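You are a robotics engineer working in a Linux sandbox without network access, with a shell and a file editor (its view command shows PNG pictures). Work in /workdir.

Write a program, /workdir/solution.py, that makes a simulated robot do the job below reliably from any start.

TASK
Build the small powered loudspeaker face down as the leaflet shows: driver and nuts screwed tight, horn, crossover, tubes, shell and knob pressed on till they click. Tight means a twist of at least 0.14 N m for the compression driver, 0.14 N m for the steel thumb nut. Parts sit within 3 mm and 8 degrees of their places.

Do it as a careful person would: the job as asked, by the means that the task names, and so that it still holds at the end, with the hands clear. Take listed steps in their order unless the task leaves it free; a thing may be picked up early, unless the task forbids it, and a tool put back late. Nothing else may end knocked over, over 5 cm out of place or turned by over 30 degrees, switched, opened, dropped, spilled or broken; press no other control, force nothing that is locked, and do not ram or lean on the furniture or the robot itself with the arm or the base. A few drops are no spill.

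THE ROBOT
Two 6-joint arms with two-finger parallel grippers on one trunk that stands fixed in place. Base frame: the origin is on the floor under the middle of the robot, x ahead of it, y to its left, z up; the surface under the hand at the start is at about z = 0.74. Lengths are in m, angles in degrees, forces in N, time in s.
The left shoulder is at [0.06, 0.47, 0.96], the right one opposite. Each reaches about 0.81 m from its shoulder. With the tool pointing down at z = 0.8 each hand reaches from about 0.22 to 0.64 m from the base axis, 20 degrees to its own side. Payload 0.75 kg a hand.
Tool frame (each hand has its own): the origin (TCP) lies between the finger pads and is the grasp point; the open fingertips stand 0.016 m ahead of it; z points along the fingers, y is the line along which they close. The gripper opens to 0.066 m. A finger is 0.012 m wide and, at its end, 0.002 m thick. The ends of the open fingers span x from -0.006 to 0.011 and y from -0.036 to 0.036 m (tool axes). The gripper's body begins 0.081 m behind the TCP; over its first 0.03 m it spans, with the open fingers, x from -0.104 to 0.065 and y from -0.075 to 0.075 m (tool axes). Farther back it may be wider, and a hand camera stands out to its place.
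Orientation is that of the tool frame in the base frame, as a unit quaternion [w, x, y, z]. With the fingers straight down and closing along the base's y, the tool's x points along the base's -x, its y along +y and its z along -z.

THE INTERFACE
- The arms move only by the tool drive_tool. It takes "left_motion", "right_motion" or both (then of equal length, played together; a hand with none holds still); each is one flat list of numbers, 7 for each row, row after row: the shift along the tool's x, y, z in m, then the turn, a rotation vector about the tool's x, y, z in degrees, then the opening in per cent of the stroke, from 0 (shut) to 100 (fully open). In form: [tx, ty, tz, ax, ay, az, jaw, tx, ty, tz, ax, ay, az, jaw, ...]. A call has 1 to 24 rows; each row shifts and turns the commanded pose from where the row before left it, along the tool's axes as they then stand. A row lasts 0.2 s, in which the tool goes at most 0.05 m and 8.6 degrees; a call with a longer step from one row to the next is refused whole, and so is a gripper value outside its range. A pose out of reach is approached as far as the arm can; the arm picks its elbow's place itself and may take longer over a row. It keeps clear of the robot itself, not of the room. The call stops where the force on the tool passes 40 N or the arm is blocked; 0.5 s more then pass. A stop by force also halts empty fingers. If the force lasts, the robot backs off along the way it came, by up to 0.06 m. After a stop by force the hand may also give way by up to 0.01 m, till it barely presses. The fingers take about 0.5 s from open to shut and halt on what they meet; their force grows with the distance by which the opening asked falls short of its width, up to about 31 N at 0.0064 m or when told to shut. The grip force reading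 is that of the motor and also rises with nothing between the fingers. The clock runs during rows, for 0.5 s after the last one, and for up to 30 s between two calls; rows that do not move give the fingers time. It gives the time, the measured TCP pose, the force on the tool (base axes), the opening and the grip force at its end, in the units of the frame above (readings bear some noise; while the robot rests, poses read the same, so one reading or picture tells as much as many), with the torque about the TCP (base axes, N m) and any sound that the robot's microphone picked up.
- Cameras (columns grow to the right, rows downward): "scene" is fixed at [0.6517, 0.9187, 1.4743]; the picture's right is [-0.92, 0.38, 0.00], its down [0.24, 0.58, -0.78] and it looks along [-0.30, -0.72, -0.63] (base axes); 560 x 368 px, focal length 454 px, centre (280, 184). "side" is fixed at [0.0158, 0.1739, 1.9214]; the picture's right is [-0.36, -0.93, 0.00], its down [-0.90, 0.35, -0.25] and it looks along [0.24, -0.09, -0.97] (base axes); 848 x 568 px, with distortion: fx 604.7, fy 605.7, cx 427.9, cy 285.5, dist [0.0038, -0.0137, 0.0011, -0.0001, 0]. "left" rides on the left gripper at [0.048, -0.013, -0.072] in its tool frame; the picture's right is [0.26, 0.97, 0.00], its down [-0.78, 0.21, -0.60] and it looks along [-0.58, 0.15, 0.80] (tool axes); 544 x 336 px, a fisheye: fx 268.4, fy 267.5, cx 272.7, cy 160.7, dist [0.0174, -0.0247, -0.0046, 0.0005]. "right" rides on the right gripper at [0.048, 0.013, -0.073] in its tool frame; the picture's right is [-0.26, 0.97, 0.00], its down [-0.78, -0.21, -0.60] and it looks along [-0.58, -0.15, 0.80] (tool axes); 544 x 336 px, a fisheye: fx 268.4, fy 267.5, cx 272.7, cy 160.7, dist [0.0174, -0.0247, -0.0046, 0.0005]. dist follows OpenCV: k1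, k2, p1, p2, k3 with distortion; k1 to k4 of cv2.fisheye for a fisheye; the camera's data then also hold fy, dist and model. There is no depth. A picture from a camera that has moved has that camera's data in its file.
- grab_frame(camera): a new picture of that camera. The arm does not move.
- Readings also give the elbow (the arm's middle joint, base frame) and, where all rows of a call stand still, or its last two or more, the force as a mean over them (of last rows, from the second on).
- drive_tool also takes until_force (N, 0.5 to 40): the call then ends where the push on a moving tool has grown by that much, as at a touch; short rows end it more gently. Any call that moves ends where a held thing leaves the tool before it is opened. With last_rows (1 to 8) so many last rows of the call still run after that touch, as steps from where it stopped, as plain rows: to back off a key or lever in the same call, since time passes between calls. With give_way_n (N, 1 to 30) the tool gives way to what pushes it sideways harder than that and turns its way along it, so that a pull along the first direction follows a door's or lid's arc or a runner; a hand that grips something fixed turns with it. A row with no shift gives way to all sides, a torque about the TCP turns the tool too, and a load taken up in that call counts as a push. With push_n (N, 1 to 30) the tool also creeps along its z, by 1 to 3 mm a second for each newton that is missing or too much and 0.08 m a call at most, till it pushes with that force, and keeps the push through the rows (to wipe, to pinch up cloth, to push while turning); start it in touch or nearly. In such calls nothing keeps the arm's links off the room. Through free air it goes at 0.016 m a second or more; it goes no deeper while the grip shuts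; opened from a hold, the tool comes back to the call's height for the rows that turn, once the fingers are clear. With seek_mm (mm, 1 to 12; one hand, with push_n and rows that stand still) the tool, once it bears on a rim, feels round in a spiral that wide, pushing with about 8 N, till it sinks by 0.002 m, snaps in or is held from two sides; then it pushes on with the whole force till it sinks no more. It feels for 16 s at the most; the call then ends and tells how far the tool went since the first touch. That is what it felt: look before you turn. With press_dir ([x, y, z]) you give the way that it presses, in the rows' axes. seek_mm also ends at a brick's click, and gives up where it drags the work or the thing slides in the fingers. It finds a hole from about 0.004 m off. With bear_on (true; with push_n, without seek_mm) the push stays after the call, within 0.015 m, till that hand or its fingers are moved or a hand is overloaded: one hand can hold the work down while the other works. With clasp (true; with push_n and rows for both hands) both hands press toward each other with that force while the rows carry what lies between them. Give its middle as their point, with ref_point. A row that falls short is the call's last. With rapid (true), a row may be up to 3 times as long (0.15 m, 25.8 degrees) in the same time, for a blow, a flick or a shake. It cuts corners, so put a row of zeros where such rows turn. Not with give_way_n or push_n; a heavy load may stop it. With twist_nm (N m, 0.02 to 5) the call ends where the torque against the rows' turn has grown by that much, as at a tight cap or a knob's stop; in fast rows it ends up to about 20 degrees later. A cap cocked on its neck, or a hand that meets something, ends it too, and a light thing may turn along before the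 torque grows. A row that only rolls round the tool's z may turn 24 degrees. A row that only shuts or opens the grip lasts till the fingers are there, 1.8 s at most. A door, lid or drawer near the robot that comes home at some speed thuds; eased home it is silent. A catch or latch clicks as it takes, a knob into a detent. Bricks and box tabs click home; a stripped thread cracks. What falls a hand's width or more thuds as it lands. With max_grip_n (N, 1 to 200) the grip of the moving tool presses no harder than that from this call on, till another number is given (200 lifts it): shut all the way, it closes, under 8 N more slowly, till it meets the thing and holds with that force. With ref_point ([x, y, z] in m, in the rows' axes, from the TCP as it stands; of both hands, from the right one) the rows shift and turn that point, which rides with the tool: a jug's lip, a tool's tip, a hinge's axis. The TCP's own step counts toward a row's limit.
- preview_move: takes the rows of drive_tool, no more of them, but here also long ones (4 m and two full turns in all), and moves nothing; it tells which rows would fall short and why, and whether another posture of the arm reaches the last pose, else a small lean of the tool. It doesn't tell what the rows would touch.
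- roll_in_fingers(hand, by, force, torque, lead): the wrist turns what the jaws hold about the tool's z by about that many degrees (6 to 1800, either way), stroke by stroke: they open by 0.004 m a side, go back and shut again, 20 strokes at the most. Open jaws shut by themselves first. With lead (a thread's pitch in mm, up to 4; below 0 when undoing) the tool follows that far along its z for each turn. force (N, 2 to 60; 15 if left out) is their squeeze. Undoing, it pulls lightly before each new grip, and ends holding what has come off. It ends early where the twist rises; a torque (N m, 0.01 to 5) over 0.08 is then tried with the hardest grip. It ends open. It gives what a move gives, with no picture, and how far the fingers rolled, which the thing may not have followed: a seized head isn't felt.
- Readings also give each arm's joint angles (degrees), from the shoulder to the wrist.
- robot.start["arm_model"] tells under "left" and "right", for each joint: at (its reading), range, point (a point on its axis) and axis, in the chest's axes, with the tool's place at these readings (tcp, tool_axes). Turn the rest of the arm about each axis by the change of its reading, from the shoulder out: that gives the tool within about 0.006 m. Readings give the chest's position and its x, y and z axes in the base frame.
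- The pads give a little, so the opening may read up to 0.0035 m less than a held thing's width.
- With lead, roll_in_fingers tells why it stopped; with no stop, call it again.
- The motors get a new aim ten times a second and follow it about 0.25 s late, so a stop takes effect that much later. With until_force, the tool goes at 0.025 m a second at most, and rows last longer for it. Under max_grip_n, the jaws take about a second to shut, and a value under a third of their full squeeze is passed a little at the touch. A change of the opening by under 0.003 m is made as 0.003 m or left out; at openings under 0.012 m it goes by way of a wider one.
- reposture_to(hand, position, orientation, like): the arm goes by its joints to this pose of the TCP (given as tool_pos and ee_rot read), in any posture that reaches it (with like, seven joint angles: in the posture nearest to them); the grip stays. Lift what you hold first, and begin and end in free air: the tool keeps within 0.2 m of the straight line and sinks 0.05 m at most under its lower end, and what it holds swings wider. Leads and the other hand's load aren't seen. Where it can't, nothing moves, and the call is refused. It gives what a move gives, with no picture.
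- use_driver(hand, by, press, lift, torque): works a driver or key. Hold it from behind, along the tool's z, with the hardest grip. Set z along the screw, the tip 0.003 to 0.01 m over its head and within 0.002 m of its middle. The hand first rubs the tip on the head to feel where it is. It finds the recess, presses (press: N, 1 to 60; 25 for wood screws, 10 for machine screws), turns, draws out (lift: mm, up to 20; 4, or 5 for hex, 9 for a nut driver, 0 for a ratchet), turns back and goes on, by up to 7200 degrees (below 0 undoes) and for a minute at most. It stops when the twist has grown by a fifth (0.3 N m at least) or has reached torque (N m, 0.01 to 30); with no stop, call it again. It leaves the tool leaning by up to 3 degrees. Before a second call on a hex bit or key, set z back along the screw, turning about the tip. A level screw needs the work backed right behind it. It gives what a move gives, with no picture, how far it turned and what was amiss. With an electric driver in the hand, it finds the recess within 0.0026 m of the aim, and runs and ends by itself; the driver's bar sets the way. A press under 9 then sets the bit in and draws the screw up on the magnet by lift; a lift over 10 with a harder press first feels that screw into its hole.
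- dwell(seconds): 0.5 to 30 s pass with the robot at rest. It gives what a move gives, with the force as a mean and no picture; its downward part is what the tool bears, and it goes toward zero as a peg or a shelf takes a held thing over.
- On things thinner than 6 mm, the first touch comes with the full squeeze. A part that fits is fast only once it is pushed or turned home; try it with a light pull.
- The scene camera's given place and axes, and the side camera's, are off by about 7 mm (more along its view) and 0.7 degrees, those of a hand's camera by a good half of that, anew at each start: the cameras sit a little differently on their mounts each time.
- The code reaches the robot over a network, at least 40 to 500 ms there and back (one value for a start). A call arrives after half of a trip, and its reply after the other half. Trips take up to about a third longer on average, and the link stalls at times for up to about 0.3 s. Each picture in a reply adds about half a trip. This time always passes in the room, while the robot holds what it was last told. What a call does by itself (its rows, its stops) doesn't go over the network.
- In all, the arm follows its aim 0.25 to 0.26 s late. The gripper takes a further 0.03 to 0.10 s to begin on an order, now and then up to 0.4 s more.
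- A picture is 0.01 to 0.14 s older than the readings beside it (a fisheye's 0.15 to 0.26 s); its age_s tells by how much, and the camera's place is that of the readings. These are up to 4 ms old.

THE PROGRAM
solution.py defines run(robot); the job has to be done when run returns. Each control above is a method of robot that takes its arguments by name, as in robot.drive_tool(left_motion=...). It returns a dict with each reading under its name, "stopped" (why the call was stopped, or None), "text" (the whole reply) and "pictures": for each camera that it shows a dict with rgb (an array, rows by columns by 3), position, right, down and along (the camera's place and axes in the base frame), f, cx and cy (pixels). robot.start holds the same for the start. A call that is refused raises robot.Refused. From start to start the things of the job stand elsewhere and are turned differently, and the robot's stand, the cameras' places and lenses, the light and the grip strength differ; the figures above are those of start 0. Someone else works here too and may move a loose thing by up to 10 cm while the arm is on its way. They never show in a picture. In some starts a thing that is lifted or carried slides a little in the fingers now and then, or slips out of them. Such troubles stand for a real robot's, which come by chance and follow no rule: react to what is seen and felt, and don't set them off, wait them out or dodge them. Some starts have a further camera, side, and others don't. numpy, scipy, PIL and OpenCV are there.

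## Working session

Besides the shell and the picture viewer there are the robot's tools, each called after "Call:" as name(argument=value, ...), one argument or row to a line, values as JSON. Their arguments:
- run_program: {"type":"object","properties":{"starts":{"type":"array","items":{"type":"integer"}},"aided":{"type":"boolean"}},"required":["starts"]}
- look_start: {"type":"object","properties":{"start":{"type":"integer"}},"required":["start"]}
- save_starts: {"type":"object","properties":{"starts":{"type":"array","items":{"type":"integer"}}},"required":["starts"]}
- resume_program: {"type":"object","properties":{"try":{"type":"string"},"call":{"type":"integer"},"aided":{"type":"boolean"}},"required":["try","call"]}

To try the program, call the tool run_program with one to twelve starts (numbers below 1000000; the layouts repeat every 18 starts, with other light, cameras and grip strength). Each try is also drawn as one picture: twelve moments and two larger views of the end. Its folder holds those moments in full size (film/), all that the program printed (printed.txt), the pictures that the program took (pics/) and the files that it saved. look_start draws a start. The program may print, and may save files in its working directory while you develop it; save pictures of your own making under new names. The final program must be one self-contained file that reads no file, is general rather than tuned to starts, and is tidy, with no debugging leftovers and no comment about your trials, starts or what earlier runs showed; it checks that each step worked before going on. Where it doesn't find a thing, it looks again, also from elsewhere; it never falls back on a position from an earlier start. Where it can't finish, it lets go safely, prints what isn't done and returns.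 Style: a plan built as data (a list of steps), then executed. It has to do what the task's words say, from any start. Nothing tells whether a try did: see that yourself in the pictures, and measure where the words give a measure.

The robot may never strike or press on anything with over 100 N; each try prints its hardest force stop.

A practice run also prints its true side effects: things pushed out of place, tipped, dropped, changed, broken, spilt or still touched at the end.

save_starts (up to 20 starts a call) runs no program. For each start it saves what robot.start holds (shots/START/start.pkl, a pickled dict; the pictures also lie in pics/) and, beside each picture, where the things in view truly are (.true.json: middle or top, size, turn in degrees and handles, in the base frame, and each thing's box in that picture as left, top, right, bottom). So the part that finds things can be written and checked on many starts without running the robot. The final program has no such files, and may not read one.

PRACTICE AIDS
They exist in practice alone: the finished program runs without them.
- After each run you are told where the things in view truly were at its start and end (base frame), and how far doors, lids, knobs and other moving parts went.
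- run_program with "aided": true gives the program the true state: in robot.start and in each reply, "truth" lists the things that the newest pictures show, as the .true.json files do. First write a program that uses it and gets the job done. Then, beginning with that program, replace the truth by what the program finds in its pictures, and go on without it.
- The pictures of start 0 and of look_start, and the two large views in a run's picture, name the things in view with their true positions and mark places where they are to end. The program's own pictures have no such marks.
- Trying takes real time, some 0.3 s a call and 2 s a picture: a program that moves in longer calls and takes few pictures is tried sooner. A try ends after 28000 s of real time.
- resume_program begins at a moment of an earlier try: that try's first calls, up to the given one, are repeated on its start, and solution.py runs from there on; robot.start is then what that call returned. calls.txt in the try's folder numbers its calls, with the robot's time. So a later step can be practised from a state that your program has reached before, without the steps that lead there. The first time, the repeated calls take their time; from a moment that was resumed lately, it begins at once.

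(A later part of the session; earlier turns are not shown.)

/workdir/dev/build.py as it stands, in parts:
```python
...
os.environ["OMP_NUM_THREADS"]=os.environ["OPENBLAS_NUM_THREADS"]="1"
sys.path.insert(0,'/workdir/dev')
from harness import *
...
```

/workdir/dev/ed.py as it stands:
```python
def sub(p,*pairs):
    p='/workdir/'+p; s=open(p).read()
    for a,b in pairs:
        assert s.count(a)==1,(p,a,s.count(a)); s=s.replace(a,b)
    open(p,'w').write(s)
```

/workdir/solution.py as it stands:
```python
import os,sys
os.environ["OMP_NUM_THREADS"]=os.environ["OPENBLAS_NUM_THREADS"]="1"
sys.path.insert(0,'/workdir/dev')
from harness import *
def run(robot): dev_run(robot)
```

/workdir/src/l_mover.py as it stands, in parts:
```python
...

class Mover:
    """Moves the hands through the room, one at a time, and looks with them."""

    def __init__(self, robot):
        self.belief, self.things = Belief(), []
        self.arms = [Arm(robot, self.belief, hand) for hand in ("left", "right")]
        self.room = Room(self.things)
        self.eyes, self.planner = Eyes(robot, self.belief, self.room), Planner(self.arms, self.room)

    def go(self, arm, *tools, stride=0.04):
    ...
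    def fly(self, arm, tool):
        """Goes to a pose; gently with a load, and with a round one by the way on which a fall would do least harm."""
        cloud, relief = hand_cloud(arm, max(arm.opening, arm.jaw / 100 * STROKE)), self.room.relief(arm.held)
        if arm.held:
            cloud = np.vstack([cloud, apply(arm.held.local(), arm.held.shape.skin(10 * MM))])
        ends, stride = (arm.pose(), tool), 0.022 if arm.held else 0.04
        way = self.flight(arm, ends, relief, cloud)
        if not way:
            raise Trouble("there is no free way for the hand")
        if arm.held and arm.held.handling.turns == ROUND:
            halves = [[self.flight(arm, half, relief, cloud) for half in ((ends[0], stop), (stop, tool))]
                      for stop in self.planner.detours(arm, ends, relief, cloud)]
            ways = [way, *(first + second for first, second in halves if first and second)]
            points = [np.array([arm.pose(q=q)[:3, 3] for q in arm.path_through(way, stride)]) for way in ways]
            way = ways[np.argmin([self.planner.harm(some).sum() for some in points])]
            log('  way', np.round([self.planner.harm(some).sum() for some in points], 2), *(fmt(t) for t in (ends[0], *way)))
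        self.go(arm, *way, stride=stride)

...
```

```bash
cd /workdir; cat > /tmp/e.py <<'E'
import sys; sys.path.insert(0,'/workdir/dev')
from ed import sub
sub('src/l_mover.py',
('''            ways = [way, *(first + second for first, second in halves if first and second)]
''','''            ways = [way, *(joined(first, second) for first, second in halves if first and second)]
'''),
('''class Mover:
''','''def joined(first, second):
    """One way after another, without going down between them only to rise again."""
    dips = len(first) > 1 and min(first[-2][2, 3], second[0][2, 3]) > first[-1][2, 3] + MM
    return first[:len(first) - dips] + second


class Mover:
'''))
E
python3 /tmp/e.py; sleep 560; cut -c1-40 /tmp/fz_a.txt | awk '{print $1,$3,$4}' | tr '\n' ';'
```

```text
115 ok 70s;103 ok 116s;116 ok 55s;117 ok 43s;118 ok 59s;119 ok 60s;120 ok 60s;121 ok 73s;122 ok 70s;123 ok 73s;124 ok 56s;125 ok 48s;126 ok 70s;127 ok 62s;128 ok 37s;129 ok 59s;130 ok 74s;131 ok 50s;132 ok 38s;133 ok 57s;134 ok 73s;135 ok 43s;136 ok 65s;137 ok 52s;139 ok 53s;138 ok 66s;140 ok 44s;141 ok 62s;142 FAIL first;143 ok 42s;144 ok 36s;146 ok 36s;145 ok 44s;
```

```bash
cd /workdir; cat src/h_eyes.py src/ia_survey.py
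```

```text
# ---------------------------------------------------------------- looking

POOR_MATCH, FAIR_MATCH, GOOD_MATCH = 0.33, 0.41, 0.5
CREEP_IN_HAND, CREEP_ON_TABLE = ((0.5, 0.1, 0.5), (0.2, 0.8, 0.2)), ((0.1, 0.1, 0), (0, 0, 0.05))


class HandPicture(Picture):
    """A picture of a hand camera, with the arm's reading and the edges that things should show in it."""

    def __init__(self, arm, reply, room):
        super().__init__(reply["pictures"][arm.hand], room)
        self.arm, self.reading, self.pose, self.fingers, self.seen = arm, arm.reply, arm.camera(), [], {}

    @property
    def fresh(self):
        return self.reading is self.arm.reply

    def shows(self, thing, alone=False):
        """Share of the edges of a thing and of the parts on it that are there; -1 if too few are in view."""
        edges = [e for t, e in self.seen.items() if thing is (t if alone else t.root())]
        weight = sum(e.weight.sum() for e in edges)
        return sum(e.support() * e.weight.sum() for e in edges) / weight if weight > 8 else -1.0


class Eyes:
    """Takes pictures with the hand cameras and fits the belief to them."""

    def __init__(self, robot, belief, room):
        self.robot, self.belief, self.room, self.things = robot, belief, room, room.things

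    def snap(self, arm, reply=None):
        """The hand camera's picture in a reply, or a new one."""
        arm.picture = HandPicture(arm, reply or self.robot.grab_frame(camera=arm.hand), self.room)
        return arm.picture

    @staticmethod
    def fingers(arm, values=None):
        tool = inverse(arm.camera_seat(values))
        apart = pose((0, arm.opening / 2, 0))
        return [(FINGER, tool @ apart), (FINGER, tool @ MIRROR @ apart)]

    def in_view(self, arm, picture):
        camera = inverse(arm.camera())
        return [thing for thing in self.things
                if picture.sees(picture.project(apply(camera @ thing.pose(), thing.shape.corners))).any()]

    def fitter(self, arm, picture, group, others=(), looser=np.zeros(6)):
        """A fit of a group of things, or of the fingers if it is empty, and the values that it works on."""
        slot = np.unique([*arm.seat, *(i for thing in group for i in (*thing.slots(), *arm.slots()))])
        cov = self.belief.cov[np.ix_(slot, slot)]
        if group:
            own = np.searchsorted(slot, group[0].root().slot)
            cov[own, own] += looser ** 2
        camera = inverse(arm.camera())
        hiding = [(t.shape, camera @ t.pose()) for t in others] + (self.fingers(arm) if group else [])

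        def bodies_of(step):
            values = self.belief.mean.copy()
            values[slot] += step
            view = inverse(arm.camera(values))
            return [(t.shape, view @ t.pose(values)) for t in group] or self.fingers(arm, values)

        return slot, Fit(picture, bodies_of, hiding, cov)

    def find_seat(self, arm, picture):
        """Finds from the fingers how the camera sits on the hand."""
        slot, fit = self.fitter(arm, picture, [])
        results = []
        for offset in np.vstack([np.zeros(3), 4 * MM * np.eye(3), -4 * MM * np.eye(3)]):
            fit.x = np.linalg.solve(fit.root, np.r_[offset, 0, 0, 0])
            results.append((fit.refine((20, 10, 4, 2)).support(), fit.values, fit.cov))
        self.belief.revise(slot, *max(results, key=lambda result: result[0])[1:])

    def match(self, arm, picture, group, others, insist):
        """Fits a rigid group of things; if told to insist, also further off than they were thought to be."""
        slot, fit = self.fitter(arm, picture, group, others)
        if not fit.settle():
            return {}
        if insist and fit.support() < GOOD_MATCH and fit.weight() > 15:
            root = group[0].root()
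            looser = spread_of(4, 8) if root.parent else spread_of((9, 9, 0), (0, 0, 5))
            _, wider = self.fitter(arm, picture, group, others, looser)
            least = max(POOR_MATCH, fit.support()) + 0.1
            if wider.settle() and wider.support() > least and wider.found() > 1.25 * fit.found():
                self.belief.loosen(root.slot, looser)
                fit = wider
        if fit.support() > POOR_MATCH:
            self.belief.revise(slot, fit.values, fit.cov)
        return {thing: edges for thing, edges in zip(group, fit.edges) if edges.weight.sum() > 5}

    def absorb(self, arm, picture):
        """Fits the belief to a picture."""
        things, eye, groups, seen = self.in_view(arm, picture), arm.camera()[:3, 3], {}, {}
        for thing in things:
            groups.setdefault(thing.root(), []).append(thing)
        distance = {root: np.linalg.norm(apply(root.pose(), root.shape.corners) - eye, axis=1).min() for root in groups}
        size = {root: root.shape.size / distance[root] for root in groups}
        for rank, root in enumerate(sorted(groups, key=lambda root: (root is not arm.held, -size[root]))):
            if rank < 2 or distance[root] < 0.3 or rank < 6 and distance[root] < 0.45:
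                root.loosen(*(CREEP_IN_HAND if root is arm.held else CREEP_ON_TABLE))
                others = [thing for thing in things if thing.root() is not root]
                seen.update(self.match(arm, picture, groups[root], others, distance[root] < 0.25))
        picture.pose, picture.fingers, picture.seen = arm.camera(), self.fingers(arm), seen
        return picture

    def look(self, arm):
        return self.absorb(arm, self.snap(arm))

    def surplus(self, picture, thing, place):
        """By how much the edges that a thing would have near a place are more there than not."""
        view, pivot = inverse(picture.pose), pose(apply(place, thing.shape.corners.mean(0)))
        others = picture.fingers + [(t.shape, view @ t.pose()) for t in self.things if t is not thing]
        fit = Fit(picture, lambda step: [(thing.shape, view @ pivot @ nudge(step) @ inverse(pivot) @ place)], others,
                  np.diag(spread_of((2.5, 2.5, 1), (1, 1, 8)) ** 2), 2.0)
        return fit.found() - 0.5 * fit.weight() if fit.settle() else 0.0

    def review(self, pictures):
        """Fits the belief to earlier pictures."""
        for picture in pictures:
            now = picture.arm.reply
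            picture.arm.note(picture.reading)
            self.absorb(picture.arm, picture)
            picture.arm.note(now)
# ---------------------------------------------------------------- finding things

# Log of red and of blue over green, less those of the table, and their spreads.
HUES = {
    "table": (0, 0, 0.04, 0.04), "neutral": (0.16, 0.14, 0.06, 0.06), "wood": (0.37, -0.21, 0.07, 0.07),
    "yellow": (0.27, -0.6, 0.1, 0.22), "red": (1.0, 0, 0.28, 0.1), "orange": (0.68, -0.39, 0.13, 0.15),
    "blue": (-0.32, 0.65, 0.17, 0.17), "green": (-0.38, -0.25, 0.18, 0.1),
}
LOOKS = [*HUES, "dark", "drab", "as expected", "not drab"]
ALIKE = {"brass": "yellow", "copper": "yellow", "black": "dark", "shell": "drab", "finger": "dark"}
LOOK_OF = np.array([LOOKS.index(ALIKE.get(m, m if m in HUES else "neutral")) for m in MATERIALS])
DRAB, EXPECTED, NOT_DRAB = range(len(LOOKS) - 3, len(LOOKS))
PLOT, LAYER, BORDER, FAR_ABOVE = 4 * MM, 6 * MM, 56, 20.0
PLOTS = np.stack(np.meshgrid(np.arange(0.16, 0.9, PLOT), np.arange(-0.78, 0.78, PLOT), indexing="ij"), -1)


def halved(image):
    return cv2.resize(image, None, fx=0.5, fy=0.5, interpolation=cv2.INTER_AREA)


def hues_of(picture):
    """For each square of four pixels its hue, the log of its lightness, and whether it is well lit or burnt out."""
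    logs = np.log(halved(picture.smooth) + 8)
    light = logs.max(-1)
    return logs[..., ::2] - logs[..., 1:2], light, light > np.percentile(light, 90) - 0.7, light > np.log(258)


def table_hue(pictures):
    """The hue that a camera gives the table: the commonest greenish one in its pictures."""
    hues = np.vstack([hue[lit & ~burnt & (hue.mean(-1) < -0.08)] for hue, _, lit, burnt in map(hues_of, pictures)])
    counts, bounds, _ = np.histogram2d(*hues.T, 60, [(-0.52, 0.08)] * 2)
    return bounds[list(np.unravel_index(cv2.GaussianBlur(counts, (0, 0), 2).argmax(), counts.shape))] + 0.005


def looks_of(picture):
    """How far each square of four pixels has each look, and whether it tells anything."""
    hue, light, lit, burnt = hues_of(picture)
    hue = hue - picture.arm.tint
    greenish = (np.abs(hue) < 0.1).all(-1) & lit
    if (greenish & ~burnt).sum() > 120:
        hue = hue - np.median(hue[greenish & ~burnt], 0)
    mat = (greenish | burnt).astype(np.float32) + 1e-4
    level = cv2.blur(cv2.blur(light * mat, (31, 31)), (31, 31)) / cv2.blur(cv2.blur(mat, (31, 31)), (31, 31))
    odds = np.stack([(1 + (np.square((hue[..., 0] - r) / dr) + np.square((hue[..., 1] - b) / db)) / 4) ** -3
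                     / np.sqrt(dr * db) for r, b, dr, db in HUES.values()], -1)
    dark = 1 / (1 + np.exp(np.minimum((light - level + 0.65) / 0.12, 20)))
    odds[..., 0] *= 1 - dark
    odds /= odds.sum(-1, keepdims=True)
    looks = np.dstack([odds, dark, np.maximum(odds[..., 1], dark)]).astype(np.float32)
    return looks, ~(burnt & (level > np.log(245))) & (halved(picture.usable) > 0)


def template(bodies):
    """Groups of points on the top of bodies and round them, each with its look and its weight."""
    span = int(max(np.abs(apply(place, shape.corners)[:, :2]).max() for shape, place in bodies) / PLOT) + 4
    flat = (np.indices((2 * span + 1,) * 2).reshape(2, -1).T - span) * PLOT
    rays = unit(np.c_[flat, np.full(len(flat), -FAR_ABOVE)])
    depth, material, _ = cast_all([(shape, lifted(place, -FAR_ABOVE)) for shape, place in bodies], rays)
    inside = np.isfinite(depth)
    top = np.where(inside, FAR_ABOVE + depth * rays[:, 2], -1).astype(np.float32)
    beside = cv2.dilate(top.reshape(2 * span + 1, -1), np.ones((5, 5))).ravel()
    chance, groups, ring = np.random.default_rng(0), [], ~inside & (beside > -1)

    def add(look, chosen, heights, count, weight):
        groups.append((look, chance.permutation(np.c_[flat, heights][chosen])[:count], weight))

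    for look in np.unique(LOOK_OF[material[inside]]):
        chosen = inside & (LOOK_OF[material] == look)
        if chosen.sum() > max(5, 0.015 * inside.sum()):
            add(look, chosen, top, 100 if look == DRAB else 40, 1.0)
    if top.max() > 0.08:
        add(NOT_DRAB, ring, beside, 100, 1.0)
        return groups
    for quarter in range(4):
        chosen = ring & (flat @ about("z", 90 * quarter)[:2, :2] >= 0).all(1)
        add(EXPECTED, chosen, 0 * beside, 15, 0.11)
        add(EXPECTED, chosen, beside, 15, 0.11)
    return groups


def placed(bodies, place):
    return [(shape, place @ own) for shape, own in bodies]


class Survey:
    """Pictures from known places, laid over each other on level planes above the table."""

    def __init__(self, pictures, things):
        self.pictures, self.things, self.layers, self.evidence = pictures, things, {}, []
        for picture in pictures:
            looks, telling = looks_of(picture)
            rows, columns = np.indices(telling.shape) * 2 + 0.5
            rays = picture.rays(np.stack([columns, rows], -1).reshape(-1, 2))
            material = cast_all(self.known(picture), rays)[1].reshape(rows.shape)
            telling &= cv2.dilate((material == MATERIALS.index("finger")).astype(np.uint8), np.ones((5, 5))) == 0
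            expected = np.take_along_axis(looks, LOOK_OF[material][..., None], -1)
            evidence = np.dstack([looks * (1 - expected * (material > 0)[..., None]), expected, np.ones_like(expected)])
            self.evidence.append((evidence * telling[..., None]).astype(np.float32))

    def known(self, picture):
        return picture.fingers + placed([(thing.shape, thing.pose()) for thing in self.things], inverse(picture.pose))

    def layer(self, number):
        """The share of each look at each plot, so many layers over the table."""
        if number not in self.layers:
            total = np.zeros((*PLOTS.shape[:2], len(LOOKS)), np.float32)
            points = np.dstack([PLOTS, np.full(PLOTS.shape[:2], TABLE + number * LAYER)])
            for picture, evidence in zip(self.pictures, self.evidence):
                seen = apply(inverse(picture.pose), points)
                weight = (0.35 ** 2 / np.square(seen).sum(-1, keepdims=True)) ** 1.5
                pixels = picture.project(seen).astype(np.float32) / 2 - 0.25
                total += cv2.remap(evidence, pixels, None, cv2.INTER_LINEAR) * weight
            shares = (total + 0.1 * 0.02) / (total[..., -1:] + 0.02)
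            shares[..., DRAB] **= 4
            shares[..., NOT_DRAB] = 1 - shares[..., DRAB]
            self.layers[number] = np.pad(shares.transpose(2, 0, 1), ((0, 0), (BORDER, BORDER), (BORDER, BORDER)))
        return self.layers[number]

    def scores(self, groups, place):
        """How well a template fits, at each plot, when it is turned and raised by a pose."""
        product = np.ones(PLOTS.shape[:2], np.float32)
        for look, points, weight in groups:
            offsets = np.rint(apply(place, points) / (PLOT, PLOT, LAYER)).astype(int)
            share = sum(self.layer(k)[look, BORDER + i:, BORDER + j:][:len(product), :product.shape[1]]
                        for i, j, k in offsets) / len(offsets)
            product *= (0.1 + 0.9 * share) ** weight
        return product ** (1 / sum(group[2] for group in groups))

    def guesses(self, bodies, rest, floor=0.0, allowed=True):
        """The likeliest poses of bodies with their scores, best first; a rest is a pose with its distinct yaws."""
        (place, yaws), groups = rest, template(placed(bodies, rest[0]))
        scores = np.array([self.scores(groups, flat_pose(0, 0, floor, yaw)) for yaw in yaws])
        best = (scores.max(0) * allowed).astype(np.float32)
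        peaks = map(tuple, np.argwhere((best >= cv2.dilate(best, np.ones((7, 7)))) & (best > 0.3)))
        return [(float(best[i, j]), flat_pose(*PLOTS[i, j], TABLE + floor, yaws[scores[:, i, j].argmax()]) @ place)
                for i, j in sorted(peaks, key=lambda peak: -best[peak])[:8]]

    def score(self, bodies, place):
        i, j = np.maximum(np.rint((place[:2, 3] - PLOTS[0, 0]) / PLOT).astype(int), 1)
        groups = template(placed(bodies, pose((0, 0, place[2, 3] - TABLE), place[:3, :3])))
        return float(self.scores(groups, np.eye(4))[i - 1:i + 2, j - 1:j + 2].max(initial=0))

    def confirm(self, bodies, place):
        """Fits bodies to the pictures that show most of them; gives the share of their edges shown, and their pose."""
        pivot, views, steps, supports = pose(place[:3, 3]), [], [], []
        doubt = 3 + 15 * bodies[0][0].size

        def moved(step):
            return pivot @ nudge(step) @ inverse(pivot) @ place

        for picture in self.pictures:
            others = self.known(picture)
            edges = [Edges(picture, *body, others, 8) for body in placed(bodies, inverse(picture.pose) @ place)]
            views.append((sum(e.weight.sum() for e in edges), picture, others))
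        views.sort(key=lambda view: -view[0])
        for weight, picture, others in views[:4]:
            fit = Fit(picture, lambda step: placed(bodies, inverse(picture.pose) @ moved(step)), others,
                      np.diag(spread_of((doubt, doubt, 1.5), (1, 1, 5)) ** 2), 3.0)
            if weight > 0.4 * views[0][0] and fit.settle():
                steps.append(fit.values * (1, 1, 0, 0, 0, 1))
                supports.append(fit.support())
        if not steps:
            return 0.0, place
        return float(np.mean(sorted(supports)[-3:])), moved(np.average(steps, 0, np.square(supports) + 1e-6))

    def chart(self, room):
        """Marks the table top in the room, and as tall all that is on it and is no part of the job."""
        plots = ((np.dstack(np.indices(CELLS)) * CELL + CORNER - PLOTS[0, 0]) / PLOT + BORDER)[..., ::-1]
        table, expected = (cv2.remap(self.layer(0)[look], plots.astype(np.float32), None, cv2.INTER_LINEAR)
                           for look in (0, EXPECTED))
        table = cv2.morphologyEx((table > 0.6).astype(np.uint8), cv2.MORPH_OPEN, disc(0.02))
        top = cv2.fillConvexPoly(np.zeros_like(table), cv2.convexHull(cv2.findNonZero(table)), 1)
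        parts = np.zeros_like(table)
        for thing in self.things:
            cells = np.stack(cells_of(apply(thing.pose(), thing.shape.corners))[::-1], 1)
            cv2.fillConvexPoly(parts, cv2.convexHull(cells.astype(np.int32)), 1)
        strange = np.maximum.accumulate(top, 0) & (expected < 0.4) & (cv2.dilate(parts, disc(0.02)) == 0)
        strange = cv2.morphologyEx(strange.astype(np.uint8), cv2.MORPH_OPEN, disc(0.02)) > 0
        room.furnish((top > 0) & ~strange, np.where(strange, TALL, TABLE))
```

```bash
cd /workdir/dev; grep "^142" /tmp/fz_a.txt; python3 -c "
import cv2; im=cv2.imread('/tmp/fz142.png'); cv2.imwrite('/workdir/view/a.png',cv2.resize(im,None,fx=1.5,fy=1.5))"
```

```text
142 16 FAIL first port tube: there is no way to bring the tube 42s | tubL2/2> nutL24/24> nutL8/8> ~bafL0/0 wooR40/40 nutL0/0 (l250) nutL8/8 (l329) croR16/16 horR8/8 driR8/8 (r319) tubL2/2> [drop tube (383.5,431.9,753.3) yaw -131.2 tilt 90.0] tubL2/2> tubL2/2> tubL2/2> tubL42/48> [move tube (667.5,6.8,740.0) yaw -61.0 tilt 0.0] !there is no way to bring the tube! !there is no way to bring the tube!
```

View /workdir/view/a.png

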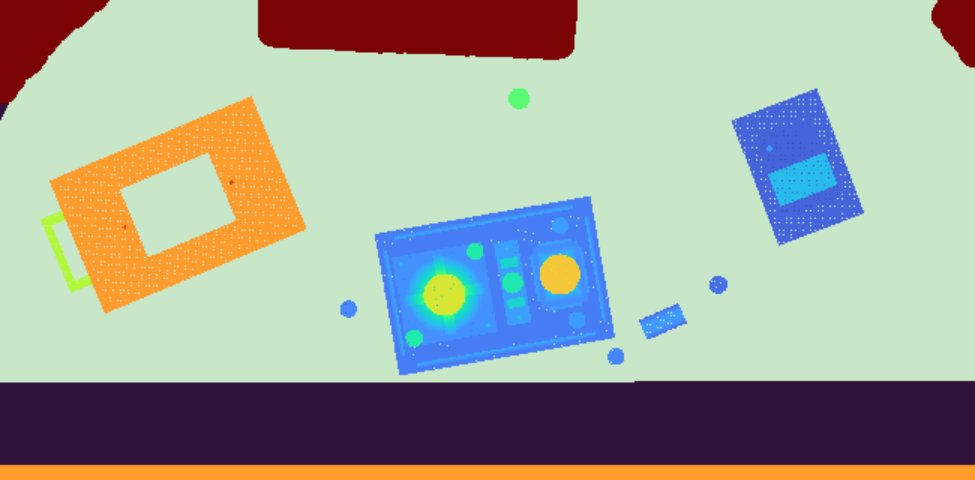

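```bash
cd /workdir; pkill -f fz.py; grep -c " ok " /tmp/fz_a.txt; grep -v " ok " /tmp/fz_a.txt | cut -c1-80; python3 dev/build.py; cp solution.py old/solution_031_untested.py; cp -r src old/src_031; python3 dev/build.py dev; rm -rf runs/0{14,15,21,22}_start*/{fit,pics,calls.pkl}; df -h . | tail -1
```

```text
35
142 16 FAIL first port tube: there is no way to bring the tube 42s | tubL2/2> nu
149 5 FAIL amplifier plate: there is no way to bring the amplifier 33s | wooR32/
2652 lines
/dev/vda        252G   27G   56G  33% /
```

Call:
run_program(
  starts=[136,137,138,139,140,141,142,143,144,145],
  aided=true,
)

```text
start 136: the program ran to its end; ended at 2225 s after 1333 calls; force stops 0; side effects: none; picture: runs/031_start136/film.png
truly, at the start (base frame, m): speaker baffle middle [0.47, 0.097, 0.759], turned -87.0 degrees; woofer middle [0.489, -0.158, 0.768], turned -101.0 degrees; amplifier plate middle [0.497, -0.357, 0.756], turned 133.0 degrees; tweeter horn middle [0.298, -0.143, 0.762], turned -81.0 degrees; compression driver middle [0.323, 0.091, 0.754], turned 85.0 degrees; crossover board middle [0.283, -0.366, 0.75], turned -151.0 degrees; red port tube middle [0.295, -0.058, 0.753], turned -134.0 degrees; red port tube middle [0.267, -0.235, 0.753], turned -76.0 degrees; rear shell middle [0.471, 0.463, 0.795], turned -89.0 degrees; steel thumb nut middle [0.331, 0.164, 0.751], turned 27.0 degrees; steel thumb nut middle [0.275, 0.026, 0.751], turned -6.0 degrees; steel thumb nut middle [0.237, 0.03, 0.751], turned -93.0 degrees; steel thumb nut middle [0.319, 0.229, 0.751], turned 135.0 degrees; yellow volume knob middle [0.263, 0.136, 0.748], turned 157.0 degrees; leaflet middle [0.745, 0.026, 0.873], turned -106.0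 degrees
truly, at the end (base frame, m): speaker baffle middle [0.4, 0.03, 0.759], turned -70.0 degrees; woofer middle [0.378, 0.093, 0.788], turned 20.0 degrees; amplifier plate middle [0.4, 0.031, 0.859], turned -70.0 degrees; tweeter horn middle [0.43, -0.053, 0.783], turned -70.0 degrees; compression driver middle [0.43, -0.053, 0.81], turned -74.0 degrees; crossover board middle [0.408, 0.007, 0.775], turned 110.0 degrees; red port tube middle [0.494, -0.043, 0.788], turned 120.0 degrees; red port tube middle [0.374, -0.086, 0.788], turned 67.0 degrees; rear shell middle [0.405, 0.015, 0.815], turned -70.0 degrees; steel thumb nut middle [0.441, 0.064, 0.775], turned -15.0 degrees; steel thumb nut middle [0.426, -0.043, 0.868], turned -48.0 degrees; steel thumb nut middle [0.374, 0.102, 0.868], turned 57.0 degrees; steel thumb nut middle [0.313, 0.124, 0.775], turned 10.0 degrees; yellow volume knob middle [0.437, 0.006, 0.868], turned -80.0 degrees
truly, parts that move: bench power supply amps knob turns from 0 (shut) to 270 (open) degrees: 0 at the start, 0 to 0 on the way, 0 at the end; bench power supply volts knob turns from 0 (shut) to 270 (open) degrees: 0 at the start, 0 to 0 on the way, 0 at the end; power button slides from 0 (shut) to 2 (open) mm: -0 at the start, -0 to -0 on the way, -0 at the end
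second port tube: the tube does not click
finished

start 137: the program ran to its end; ended at 1960 s after 1100 calls; force stops 0; side effects: none; picture: runs/031_start137/film.png
truly, at the start (base frame, m): speaker baffle middle [0.445, 0.045, 0.759], turned -100.0 degrees; woofer middle [0.487, -0.248, 0.768], turned 23.0 degrees; amplifier plate middle [0.535, -0.466, 0.756], turned -148.0 degrees; tweeter horn middle [0.343, -0.194, 0.762], turned 19.0 degrees; compression driver middle [0.265, -0.295, 0.754], turned -4.0 degrees; crossover board middle [0.298, -0.433, 0.75], turned 114.0 degrees; red port tube middle [0.275, -0.032, 0.753], turned -105.0 degrees; red port tube middle [0.252, -0.204, 0.753], turned -36.0 degrees; rear shell middle [0.419, 0.396, 0.795], turned -8.0 degrees; steel thumb nut middle [0.237, 0.055, 0.751], turned -35.0 degrees; steel thumb nut middle [0.231, 0.12, 0.751], turned -99.0 degrees; steel thumb nut middle [0.277, 0.131, 0.751], turned -128.0 degrees; steel thumb nut middle [0.369, -0.309, 0.751], turned 44.0 degrees; yellow volume knob middle [0.278, -0.081, 0.748], turned 163.0 degrees; bench power supply volts knob middle [0.779, -0.506, 0.814], turned to 0.0 degrees (shut 0.0, open 270.0)
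truly, at the end (base frame, m): speaker baffle middle [0.398, 0.031, 0.759], turned -82.0 degrees; woofer middle [0.387, 0.097, 0.788], turned -172.0 degrees; amplifier plate middle [0.398, 0.032, 0.859], turned -82.0 degrees; tweeter horn middle [0.41, -0.056, 0.783], turned 99.0 degrees; compression driver middle [0.41, -0.056, 0.81], turned -11.0 degrees; crossover board middle [0.401, 0.007, 0.775], turned -82.0 degrees; red port tube middle [0.349, -0.077, 0.788], turned 52.0 degrees; red port tube middle [0.475, -0.059, 0.788], turned -155.0 degrees; rear shell middle [0.4, 0.016, 0.815], turned -82.0 degrees; steel thumb nut middle [0.387, 0.107, 0.868], turned 105.0 degrees; steel thumb nut middle [0.331, 0.14, 0.775], turned -4.0 degrees; steel thumb nut middle [0.445, 0.056, 0.775], turned -13.0 degrees; steel thumb nut middle [0.408, -0.045, 0.868], turned 49.0 degrees; yellow volume knob middle [0.429, 0.0, 0.868], turned 170.0 degrees
truly, parts that move: bench power supply volts knob turns from 0 (shut) to 270 (open) degrees: 0 at the start, 0 to 0 on the way, 0 at the end; bench power supply amps knob turns from 0 (shut) to 270 (open) degrees: 0 at the start, 0 to 0 on the way, 0 at the end; power button slides from 0 (shut) to 2 (open) mm: -0 at the start, -0 to -0 on the way, -0 at the end
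crossover: the crossover is not on its site
first port tube: the tube does not click
finished

start 138: the program ran to its end; ended at 2010 s after 1136 calls; force stops 0; side effects: none; picture: runs/031_start138/film.png
truly, at the start (base frame, m): speaker baffle middle [0.493, 0.087, 0.759], turned -92.0 degrees; woofer middle [0.565, -0.149, 0.768], turned -97.0 degrees; amplifier plate middle [0.596, -0.344, 0.756], turned -54.0 degrees; tweeter horn middle [0.361, -0.138, 0.762], turned 62.0 degrees; compression driver middle [0.298, -0.257, 0.754], turned 83.0 degrees; crossover board middle [0.393, -0.342, 0.75], turned -66.0 degrees; red port tube middle [0.309, -0.015, 0.753], turned -141.0 degrees; red port tube middle [0.279, -0.15, 0.753], turned 0.0 degrees; rear shell middle [0.466, 0.442, 0.795], turned -13.0 degrees; steel thumb nut middle [0.453, 0.28, 0.751], turned 7.0 degrees; steel thumb nut middle [0.299, 0.045, 0.751], turned 65.0 degrees; steel thumb nut middle [0.326, 0.148, 0.751], turned 48.0 degrees; steel thumb nut middle [0.35, 0.055, 0.751], turned -93.0 degrees; yellow volume knob middle [0.345, 0.23, 0.748], turned -12.0 degrees
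truly, at the end (base frame, m): speaker baffle middle [0.43, -0.108, 0.759], turned -85.0 degrees; woofer middle [0.424, -0.041, 0.788], turned -85.0 degrees; amplifier plate middle [0.43, -0.108, 0.859], turned -85.0 degrees; tweeter horn middle [0.438, -0.196, 0.783], turned 95.0 degrees; compression driver middle [0.438, -0.196, 0.81], turned 43.0 degrees; crossover board middle [0.433, -0.132, 0.775], turned -85.0 degrees; red port tube middle [0.503, -0.202, 0.788], turned 179.0 degrees; red port tube middle [0.376, -0.214, 0.788], turned 51.0 degrees; rear shell middle [0.432, -0.123, 0.815], turned -85.0 degrees; steel thumb nut middle [0.423, -0.032, 0.868], turned 166.0 degrees; steel thumb nut middle [0.478, -0.086, 0.775], turned -104.0 degrees; steel thumb nut middle [0.37, 0.004, 0.775], turned -5.0 degrees; steel thumb nut middle [0.438, -0.185, 0.868], turned -133.0 degrees; yellow volume knob middle [0.459, -0.142, 0.868], turned 52.0 degrees
truly, parts that move: bench power supply amps knob turns from 0 (shut) to 270 (open) degrees: 0 at the start, 0 to 0 on the way, 0 at the end; bench power supply volts knob turns from 0 (shut) to 270 (open) degrees: 0 at the start, 0 to 0 on the way, 0 at the end; power button slides from 0 (shut) to 2 (open) mm: -0 at the start, -0 to -0 on the way, -0 at the end
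first port tube: the tube does not click
second port tube: the tube does not click
finished

start 139: the program ran to its end; ended at 1886 s after 1114 calls; force stops 0; side effects: none; picture: runs/031_start139/film.png
truly, at the start (base frame, m): speaker baffle middle [0.44, 0.08, 0.759], turned -90.0 degrees; woofer middle [0.503, -0.142, 0.768], turned -88.0 degrees; amplifier plate middle [0.485, -0.388, 0.756], turned -75.0 degrees; tweeter horn middle [0.373, -0.167, 0.762], turned -131.0 degrees; compression driver middle [0.302, -0.296, 0.754], turned -55.0 degrees; crossover board middle [0.222, -0.288, 0.75], turned -8.0 degrees; red port tube middle [0.238, 0.015, 0.753], turned 100.0 degrees; red port tube middle [0.346, -0.421, 0.753], turned 109.0 degrees; rear shell middle [0.356, 0.409, 0.795], turned -89.0 degrees; steel thumb nut middle [0.27, 0.122, 0.751], turned -104.0 degrees; steel thumb nut middle [0.305, 0.209, 0.751], turned -52.0 degrees; steel thumb nut middle [0.233, 0.079, 0.751], turned -54.0 degrees; steel thumb nut middle [0.303, -0.011, 0.751], turned -90.0 degrees; yellow volume knob middle [0.289, -0.162, 0.748], turned -96.0 degrees
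truly, at the end (base frame, m): speaker baffle middle [0.39, -0.062, 0.759], turned -84.0 degrees; woofer middle [0.383, 0.006, 0.788], turned -84.0 degrees; amplifier plate middle [0.391, -0.061, 0.859], turned -85.0 degrees; tweeter horn middle [0.399, -0.15, 0.783], turned 96.0 degrees; compression driver middle [0.399, -0.15, 0.81], turned -92.0 degrees; crossover board middle [0.393, -0.086, 0.775], turned -84.0 degrees; red port tube middle [0.336, -0.168, 0.788], turned -79.0 degrees; red port tube middle [0.464, -0.155, 0.788], turned -147.0 degrees; rear shell middle [0.392, -0.077, 0.815], turned -84.0 degrees; steel thumb nut middle [0.329, 0.05, 0.775], turned -159.0 degrees; steel thumb nut middle [0.383, 0.014, 0.868], turned -102.0 degrees; steel thumb nut middle [0.438, -0.039, 0.775], turned 31.0 degrees; steel thumb nut middle [0.398, -0.139, 0.868], turned 142.0 degrees; yellow volume knob middle [0.42, -0.095, 0.868], turned -16.0 degrees
truly, parts that move: bench power supply amps knob turns from 0 (shut) to 270 (open) degrees: 0 at the start, 0 to 0 on the way, 0 at the end; bench power supply volts knob turns from 0 (shut) to 270 (open) degrees: 0 at the start, 0 to 0 on the way, 0 at the end; power button slides from 0 (shut) to 2 (open) mm: -0 at the start, -0 to -0 on the way, -0 at the end
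woofer: the woofer is not where it was
second port tube: the tube does not click
finished

start 140: the program ran to its end; ended at 2120 s after 959 calls; force stops 0; side effects: none; picture: runs/031_start140/film.png
truly, at the start (base frame, m): speaker baffle middle [0.48, 0.071, 0.759], turned -92.0 degrees; woofer middle [0.569, -0.16, 0.768], turned -96.0 degrees; amplifier plate middle [0.588, -0.4, 0.756], turned -127.0 degrees; tweeter horn middle [0.378, -0.227, 0.762], turned -105.0 degrees; compression driver middle [0.434, -0.393, 0.754], turned 23.0 degrees; crossover board middle [0.329, -0.414, 0.75], turned 39.0 degrees; red port tube middle [0.335, -0.033, 0.753], turned -32.0 degrees; red port tube middle [0.261, -0.028, 0.753], turned 122.0 degrees; rear shell middle [0.462, 0.418, 0.795], turned 141.0 degrees; steel thumb nut middle [0.333, 0.053, 0.751], turned -96.0 degrees; steel thumb nut middle [0.354, -0.118, 0.751], turned 79.0 degrees; steel thumb nut middle [0.304, 0.131, 0.751], turned 40.0 degrees; steel thumb nut middle [0.397, -0.321, 0.751], turned 82.0 degrees; yellow volume knob middle [0.445, -0.114, 0.748], turned -67.0 degrees
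truly, at the end (base frame, m): speaker baffle middle [0.336, 0.01, 0.759], turned -90.0 degrees; woofer middle [0.336, 0.078, 0.788], turned -90.0 degrees; amplifier plate middle [0.335, 0.009, 0.859], turned -90.0 degrees; tweeter horn middle [0.336, -0.078, 0.783], turned -89.0 degrees; compression driver middle [0.336, -0.078, 0.81], turned 27.0 degrees; crossover board middle [0.336, -0.014, 0.775], turned 90.0 degrees; red port tube middle [0.4, -0.09, 0.788], turned -135.0 degrees; red port tube middle [0.272, -0.09, 0.788], turned -13.0 degrees; rear shell middle [0.336, -0.005, 0.815], turned -90.0 degrees; steel thumb nut middle [0.285, 0.128, 0.775], turned -107.0 degrees; steel thumb nut middle [0.336, -0.067, 0.868], turned 65.0 degrees; steel thumb nut middle [0.336, 0.087, 0.868], turned 78.0 degrees; steel thumb nut middle [0.386, 0.028, 0.775], turned -16.0 degrees; yellow volume knob middle [0.361, -0.027, 0.868], turned -7.0 degrees
truly, parts that move: bench power supply amps knob turns from 0 (shut) to 270 (open) degrees: 0 at the start, 0 to 0 on the way, 0 at the end; bench power supply volts knob turns from 0 (shut) to 270 (open) degrees: 0 at the start, 0 to 0 on the way, 0 at the end; power button slides from 0 (shut) to 2 (open) mm: -0 at the start, -0 to -0 on the way, -0 at the end
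woofer: the baffle is not where it was
finished

start 141: the program ran to its end; ended at 2045 s after 1148 calls; force stops 0; side effects: none; picture: runs/031_start141/film.png
truly, at the start (base frame, m): speaker baffle middle [0.44, 0.08, 0.759], turned -90.0 degrees; woofer middle [0.511, -0.161, 0.768], turned -90.0 degrees; amplifier plate middle [0.574, -0.369, 0.756], turned -90.0 degrees; tweeter horn middle [0.328, -0.149, 0.762], turned -39.0 degrees; compression driver middle [0.363, -0.306, 0.754], turned -2.0 degrees; crossover board middle [0.301, -0.275, 0.75], turned 179.0 degrees; red port tube middle [0.276, 0.162, 0.753], turned -148.0 degrees; red port tube middle [0.413, -0.412, 0.753], turned 75.0 degrees; rear shell middle [0.403, 0.47, 0.795], turned 55.0 degrees; steel thumb nut middle [0.234, 0.039, 0.751], turned 77.0 degrees; steel thumb nut middle [0.284, 0.091, 0.751], turned 79.0 degrees; steel thumb nut middle [0.29, -0.031, 0.751], turned -137.0 degrees; steel thumb nut middle [0.246, -0.264, 0.751], turned 92.0 degrees; yellow volume knob middle [0.225, -0.122, 0.748], turned -18.0 degrees; leaflet middle [0.73, -0.007, 0.873], turned -91.0 degrees
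truly, at the end (base frame, m): speaker baffle middle [0.288, 0.069, 0.759], turned -89.0 degrees; woofer middle [0.286, 0.136, 0.788], turned 1.0 degrees; amplifier plate middle [0.287, 0.068, 0.859], turned -89.0 degrees; tweeter horn middle [0.289, -0.019, 0.783], turned -89.0 degrees; compression driver middle [0.289, -0.019, 0.81], turned 14.0 degrees; crossover board middle [0.288, 0.045, 0.775], turned 91.0 degrees; red port tube middle [0.353, -0.03, 0.788], turned 155.0 degrees; red port tube middle [0.225, -0.032, 0.788], turned -78.0 degrees; rear shell middle [0.288, 0.054, 0.815], turned -89.0 degrees; steel thumb nut middle [0.236, 0.186, 0.775], turned -172.0 degrees; steel thumb nut middle [0.337, 0.088, 0.775], turned -2.0 degrees; steel thumb nut middle [0.286, 0.146, 0.868], turned 75.0 degrees; steel thumb nut middle [0.289, -0.008, 0.868], turned 154.0 degrees; yellow volume knob middle [0.313, 0.032, 0.868], turned -138.0 degrees
truly, parts that move: bench power supply amps knob turns from 0 (shut) to 270 (open) degrees: 0 at the start, 0 to 0 on the way, 0 at the end; bench power supply volts knob turns from 0 (shut) to 270 (open) degrees: 0 at the start, 0 to 0 on the way, 0 at the end; power button slides from 0 (shut) to 2 (open) mm: -0 at the start, -0 to -0 on the way, -0 at the end
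woofer: the woofer is not where it was
first port tube: the tube does not click
finished

start 142: the program ran to its end; ended at 2036 s after 1168 calls; force stops 0; side effects: none; picture: runs/031_start142/film.png
truly, at the start (base frame, m): speaker baffle middle [0.523, 0.073, 0.759], turned -88.0 degrees; woofer middle [0.612, -0.159, 0.768], turned -89.0 degrees; amplifier plate middle [0.579, -0.365, 0.756], turned 19.0 degrees; tweeter horn middle [0.481, -0.162, 0.762], turned -120.0 degrees; compression driver middle [0.328, -0.273, 0.754], turned 39.0 degrees; crossover board middle [0.386, -0.426, 0.75], turned -76.0 degrees; red port tube middle [0.358, 0.058, 0.753], turned 87.0 degrees; red port tube middle [0.37, -0.187, 0.753], turned -154.0 degrees; rear shell middle [0.518, 0.475, 0.795], turned 113.0 degrees; steel thumb nut middle [0.375, 0.16, 0.751], turned 80.0 degrees; steel thumb nut middle [0.391, -0.067, 0.751], turned -171.0 degrees; steel thumb nut middle [0.386, 0.232, 0.751], turned -164.0 degrees; steel thumb nut middle [0.323, -0.122, 0.751], turned 31.0 degrees; yellow volume knob middle [0.418, -0.259, 0.748], turned -177.0 degrees; leaflet middle [0.82, 0.139, 0.873], turned -92.0 degrees
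truly, at the end (base frame, m): speaker baffle middle [0.399, 0.048, 0.759], turned -90.0 degrees; woofer middle [0.398, 0.116, 0.788], turned -89.0 degrees; amplifier plate middle [0.4, 0.049, 0.859], turned -90.0 degrees; tweeter horn middle [0.399, -0.04, 0.783], turned -89.0 degrees; compression driver middle [0.399, -0.04, 0.81], turned -3.0 degrees; crossover board middle [0.399, 0.024, 0.775], turned 91.0 degrees; red port tube middle [0.463, -0.052, 0.788], turned 34.0 degrees; red port tube middle [0.335, -0.053, 0.788], turned 45.0 degrees; rear shell middle [0.399, 0.033, 0.815], turned -90.0 degrees; steel thumb nut middle [0.449, 0.066, 0.775], turned 41.0 degrees; steel thumb nut middle [0.398, 0.125, 0.868], turned -4.0 degrees; steel thumb nut middle [0.348, 0.165, 0.775], turned -179.0 degrees; steel thumb nut middle [0.399, -0.029, 0.868], turned -29.0 degrees; yellow volume knob middle [0.426, 0.013, 0.868], turned 51.0 degrees
truly, parts that move: bench power supply amps knob turns from 0 (shut) to 270 (open) degrees: 0 at the start, 0 to 0 on the way, 0 at the end; bench power supply volts knob turns from 0 (shut) to 270 (open) degrees: 0 at the start, 0 to 0 on the way, 0 at the end; power button slides from 0 (shut) to 2 (open) mm: -0 at the start, -0 to -0 on the way, -0 at the end
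second port tube: the tube does not click
amplifier plate: the amplifier does not go in
volume knob: the knob is not where it was
finished

start 143: the program ran to its end; ended at 2229 s after 1249 calls; force stops 0; side effects: none; picture: runs/031_start143/film.png
truly, at the start (base frame, m): speaker baffle middle [0.561, 0.135, 0.759], turned -106.0 degrees; woofer middle [0.627, -0.154, 0.768], turned 174.0 degrees; amplifier plate middle [0.557, -0.357, 0.756], turned 4.0 degrees; tweeter horn middle [0.487, -0.102, 0.762], turned -96.0 degrees; compression driver middle [0.32, -0.241, 0.754], turned -142.0 degrees; crossover board middle [0.384, -0.389, 0.75], turned 19.0 degrees; red port tube middle [0.437, -0.205, 0.753], turned -46.0 degrees; red port tube middle [0.345, -0.072, 0.753], turned 76.0 degrees; rear shell middle [0.519, 0.511, 0.795], turned 122.0 degrees; steel thumb nut middle [0.323, 0.168, 0.751], turned 154.0 degrees; steel thumb nut middle [0.399, 0.044, 0.751], turned 71.0 degrees; steel thumb nut middle [0.312, -0.005, 0.751], turned -69.0 degrees; steel thumb nut middle [0.358, -0.011, 0.751], turned 152.0 degrees; yellow volume knob middle [0.508, -0.215, 0.748], turned 145.0 degrees
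truly, at the end (base frame, m): speaker baffle middle [0.378, 0.023, 0.759], turned -89.0 degrees; woofer middle [0.378, 0.091, 0.788], turned -179.0 degrees; amplifier plate middle [0.379, 0.024, 0.859], turned -89.0 degrees; tweeter horn middle [0.379, -0.065, 0.783], turned -90.0 degrees; compression driver middle [0.379, -0.065, 0.81], turned -139.0 degrees; crossover board middle [0.379, -0.001, 0.775], turned 91.0 degrees; red port tube middle [0.444, -0.076, 0.788], turned -152.0 degrees; red port tube middle [0.316, -0.078, 0.788], turned -11.0 degrees; rear shell middle [0.378, 0.008, 0.815], turned -89.0 degrees; steel thumb nut middle [0.378, 0.1, 0.868], turned -4.0 degrees; steel thumb nut middle [0.428, 0.042, 0.775], turned 40.0 degrees; steel thumb nut middle [0.379, -0.054, 0.868], turned -124.0 degrees; steel thumb nut middle [0.327, 0.141, 0.775], turned 96.0 degrees; yellow volume knob middle [0.406, -0.012, 0.868], turned 175.0 degrees
truly, parts that move: bench power supply amps knob turns from 0 (shut) to 270 (open) degrees: 0 at the start, 0 to 0 on the way, 0 at the end; bench power supply volts knob turns from 0 (shut) to 270 (open) degrees: 0 at the start, 0 to 0 on the way, 0 at the end; power button slides from 0 (shut) to 2 (open) mm: -0 at the start, -0 to -0 on the way, -0 at the end
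first port tube: the tube does not click
first plate nut: the nut slipped out of the fingers
finished

start 144: the program ran to its end; ended at 2089 s after 1090 calls; force stops 0; side effects: none; picture: runs/031_start144/film.png
truly, at the start (base frame, m): speaker baffle middle [0.44, 0.08, 0.759], turned -90.0 degrees; woofer middle [0.499, -0.163, 0.768], turned -98.0 degrees; amplifier plate middle [0.428, -0.381, 0.756], turned 11.0 degrees; tweeter horn middle [0.287, 0.001, 0.762], turned 94.0 degrees; compression driver middle [0.276, -0.227, 0.754], turned -90.0 degrees; crossover board middle [0.23, -0.354, 0.75], turned 18.0 degrees; red port tube middle [0.364, -0.188, 0.753], turned 53.0 degrees; red port tube middle [0.238, -0.1, 0.753], turned 46.0 degrees; rear shell middle [0.428, 0.454, 0.795], turned 120.0 degrees; steel thumb nut middle [0.233, 0.337, 0.751], turned 60.0 degrees; steel thumb nut middle [0.225, 0.105, 0.751], turned -33.0 degrees; steel thumb nut middle [0.323, -0.1, 0.751], turned -102.0 degrees; steel thumb nut middle [0.611, 0.05, 0.751], turned 173.0 degrees; yellow volume knob middle [0.288, 0.207, 0.748], turned -124.0 degrees; leaflet middle [0.751, 0.073, 0.873], turned -94.0 degrees
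truly, at the end (base frame, m): speaker baffle middle [0.362, 0.042, 0.759], turned -76.0 degrees; woofer middle [0.346, 0.108, 0.788], turned -76.0 degrees; amplifier plate middle [0.362, 0.042, 0.859], turned -76.0 degrees; tweeter horn middle [0.383, -0.044, 0.783], turned 104.0 degrees; compression driver middle [0.383, -0.044, 0.81], turned -103.0 degrees; crossover board middle [0.368, 0.018, 0.775], turned -76.0 degrees; red port tube middle [0.448, -0.04, 0.788], turned -150.0 degrees; red port tube middle [0.324, -0.071, 0.788], turned 88.0 degrees; rear shell middle [0.365, 0.027, 0.815], turned -76.0 degrees; steel thumb nut middle [0.406, 0.071, 0.775], turned 147.0 degrees; steel thumb nut middle [0.343, 0.116, 0.868], turned 131.0 degrees; steel thumb nut middle [0.38, -0.033, 0.868], turned 154.0 degrees; steel thumb nut middle [0.285, 0.144, 0.775], turned 69.0 degrees; yellow volume knob middle [0.396, 0.014, 0.868], turned -94.0 degrees
truly, parts that move: bench power supply amps knob turns from 0 (shut) to 270 (open) degrees: 0 at the start, 0 to 0 on the way, 0 at the end; bench power supply volts knob turns from 0 (shut) to 270 (open) degrees: 0 at the start, 0 to 0 on the way, 0 at the end; power button slides from 0 (shut) to 2 (open) mm: -0 at the start, -0 to -0 on the way, -0 at the end
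finished

start 145: the program ran to its end; ended at 2096 s after 1205 calls; force stops 0; side effects: none; picture: runs/031_start145/film.png
truly, at the start (base frame, m): speaker baffle middle [0.44, 0.03, 0.759], turned -90.0 degrees; woofer middle [0.509, -0.199, 0.768], turned -97.0 degrees; amplifier plate middle [0.556, -0.378, 0.756], turned -14.0 degrees; tweeter horn middle [0.366, -0.191, 0.762], turned -158.0 degrees; compression driver middle [0.297, -0.333, 0.754], turned -109.0 degrees; crossover board middle [0.283, -0.468, 0.75], turned -180.0 degrees; red port tube middle [0.26, -0.208, 0.753], turned -155.0 degrees; red port tube middle [0.231, -0.045, 0.753], turned 16.0 degrees; rear shell middle [0.439, 0.389, 0.795], turned 110.0 degrees; steel thumb nut middle [0.279, 0.116, 0.751], turned 172.0 degrees; steel thumb nut middle [0.274, -0.134, 0.751], turned -17.0 degrees; steel thumb nut middle [0.303, -0.08, 0.751], turned 109.0 degrees; steel thumb nut middle [0.369, -0.297, 0.751], turned -109.0 degrees; yellow volume knob middle [0.215, -0.399, 0.748], turned 170.0 degrees; leaflet middle [0.716, 0.031, 0.873], turned -93.0 degrees
truly, at the end (base frame, m): speaker baffle middle [0.431, 0.019, 0.759], turned -78.0 degrees; woofer middle [0.418, 0.085, 0.788], turned -78.0 degrees; amplifier plate middle [0.431, 0.02, 0.859], turned -79.0 degrees; tweeter horn middle [0.449, -0.067, 0.783], turned -78.0 degrees; compression driver middle [0.449, -0.067, 0.81], turned -68.0 degrees; crossover board middle [0.436, -0.005, 0.775], turned -78.0 degrees; red port tube middle [0.388, -0.092, 0.788], turned 58.0 degrees; red port tube middle [0.514, -0.066, 0.788], turned -151.0 degrees; rear shell middle [0.434, 0.004, 0.815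], turned -78.0 degrees; steel thumb nut middle [0.358, 0.125, 0.775], turned 167.0 degrees; steel thumb nut middle [0.476, 0.047, 0.775], turned 178.0 degrees; steel thumb nut middle [0.415, 0.094, 0.868], turned 156.0 degrees; steel thumb nut middle [0.447, -0.056, 0.868], turned -106.0 degrees; yellow volume knob middle [0.464, -0.01, 0.868], turned 46.0 degrees
truly, parts that move: bench power supply amps knob turns from 0 (shut) to 270 (open) degrees: 0 at the start, 0 to 0 on the way, 0 at the end; bench power supply volts knob turns from 0 (shut) to 270 (open) degrees: 0 at the start, 0 to 0 on the way, 0 at the end; power button slides from 0 (shut) to 2 (open) mm: -0 at the start, -0 to -0 on the way, -0 at the end
first port tube: the tube does not click
second port tube: the tube does not click
first plate nut: the open fingers caught on something
finished
```

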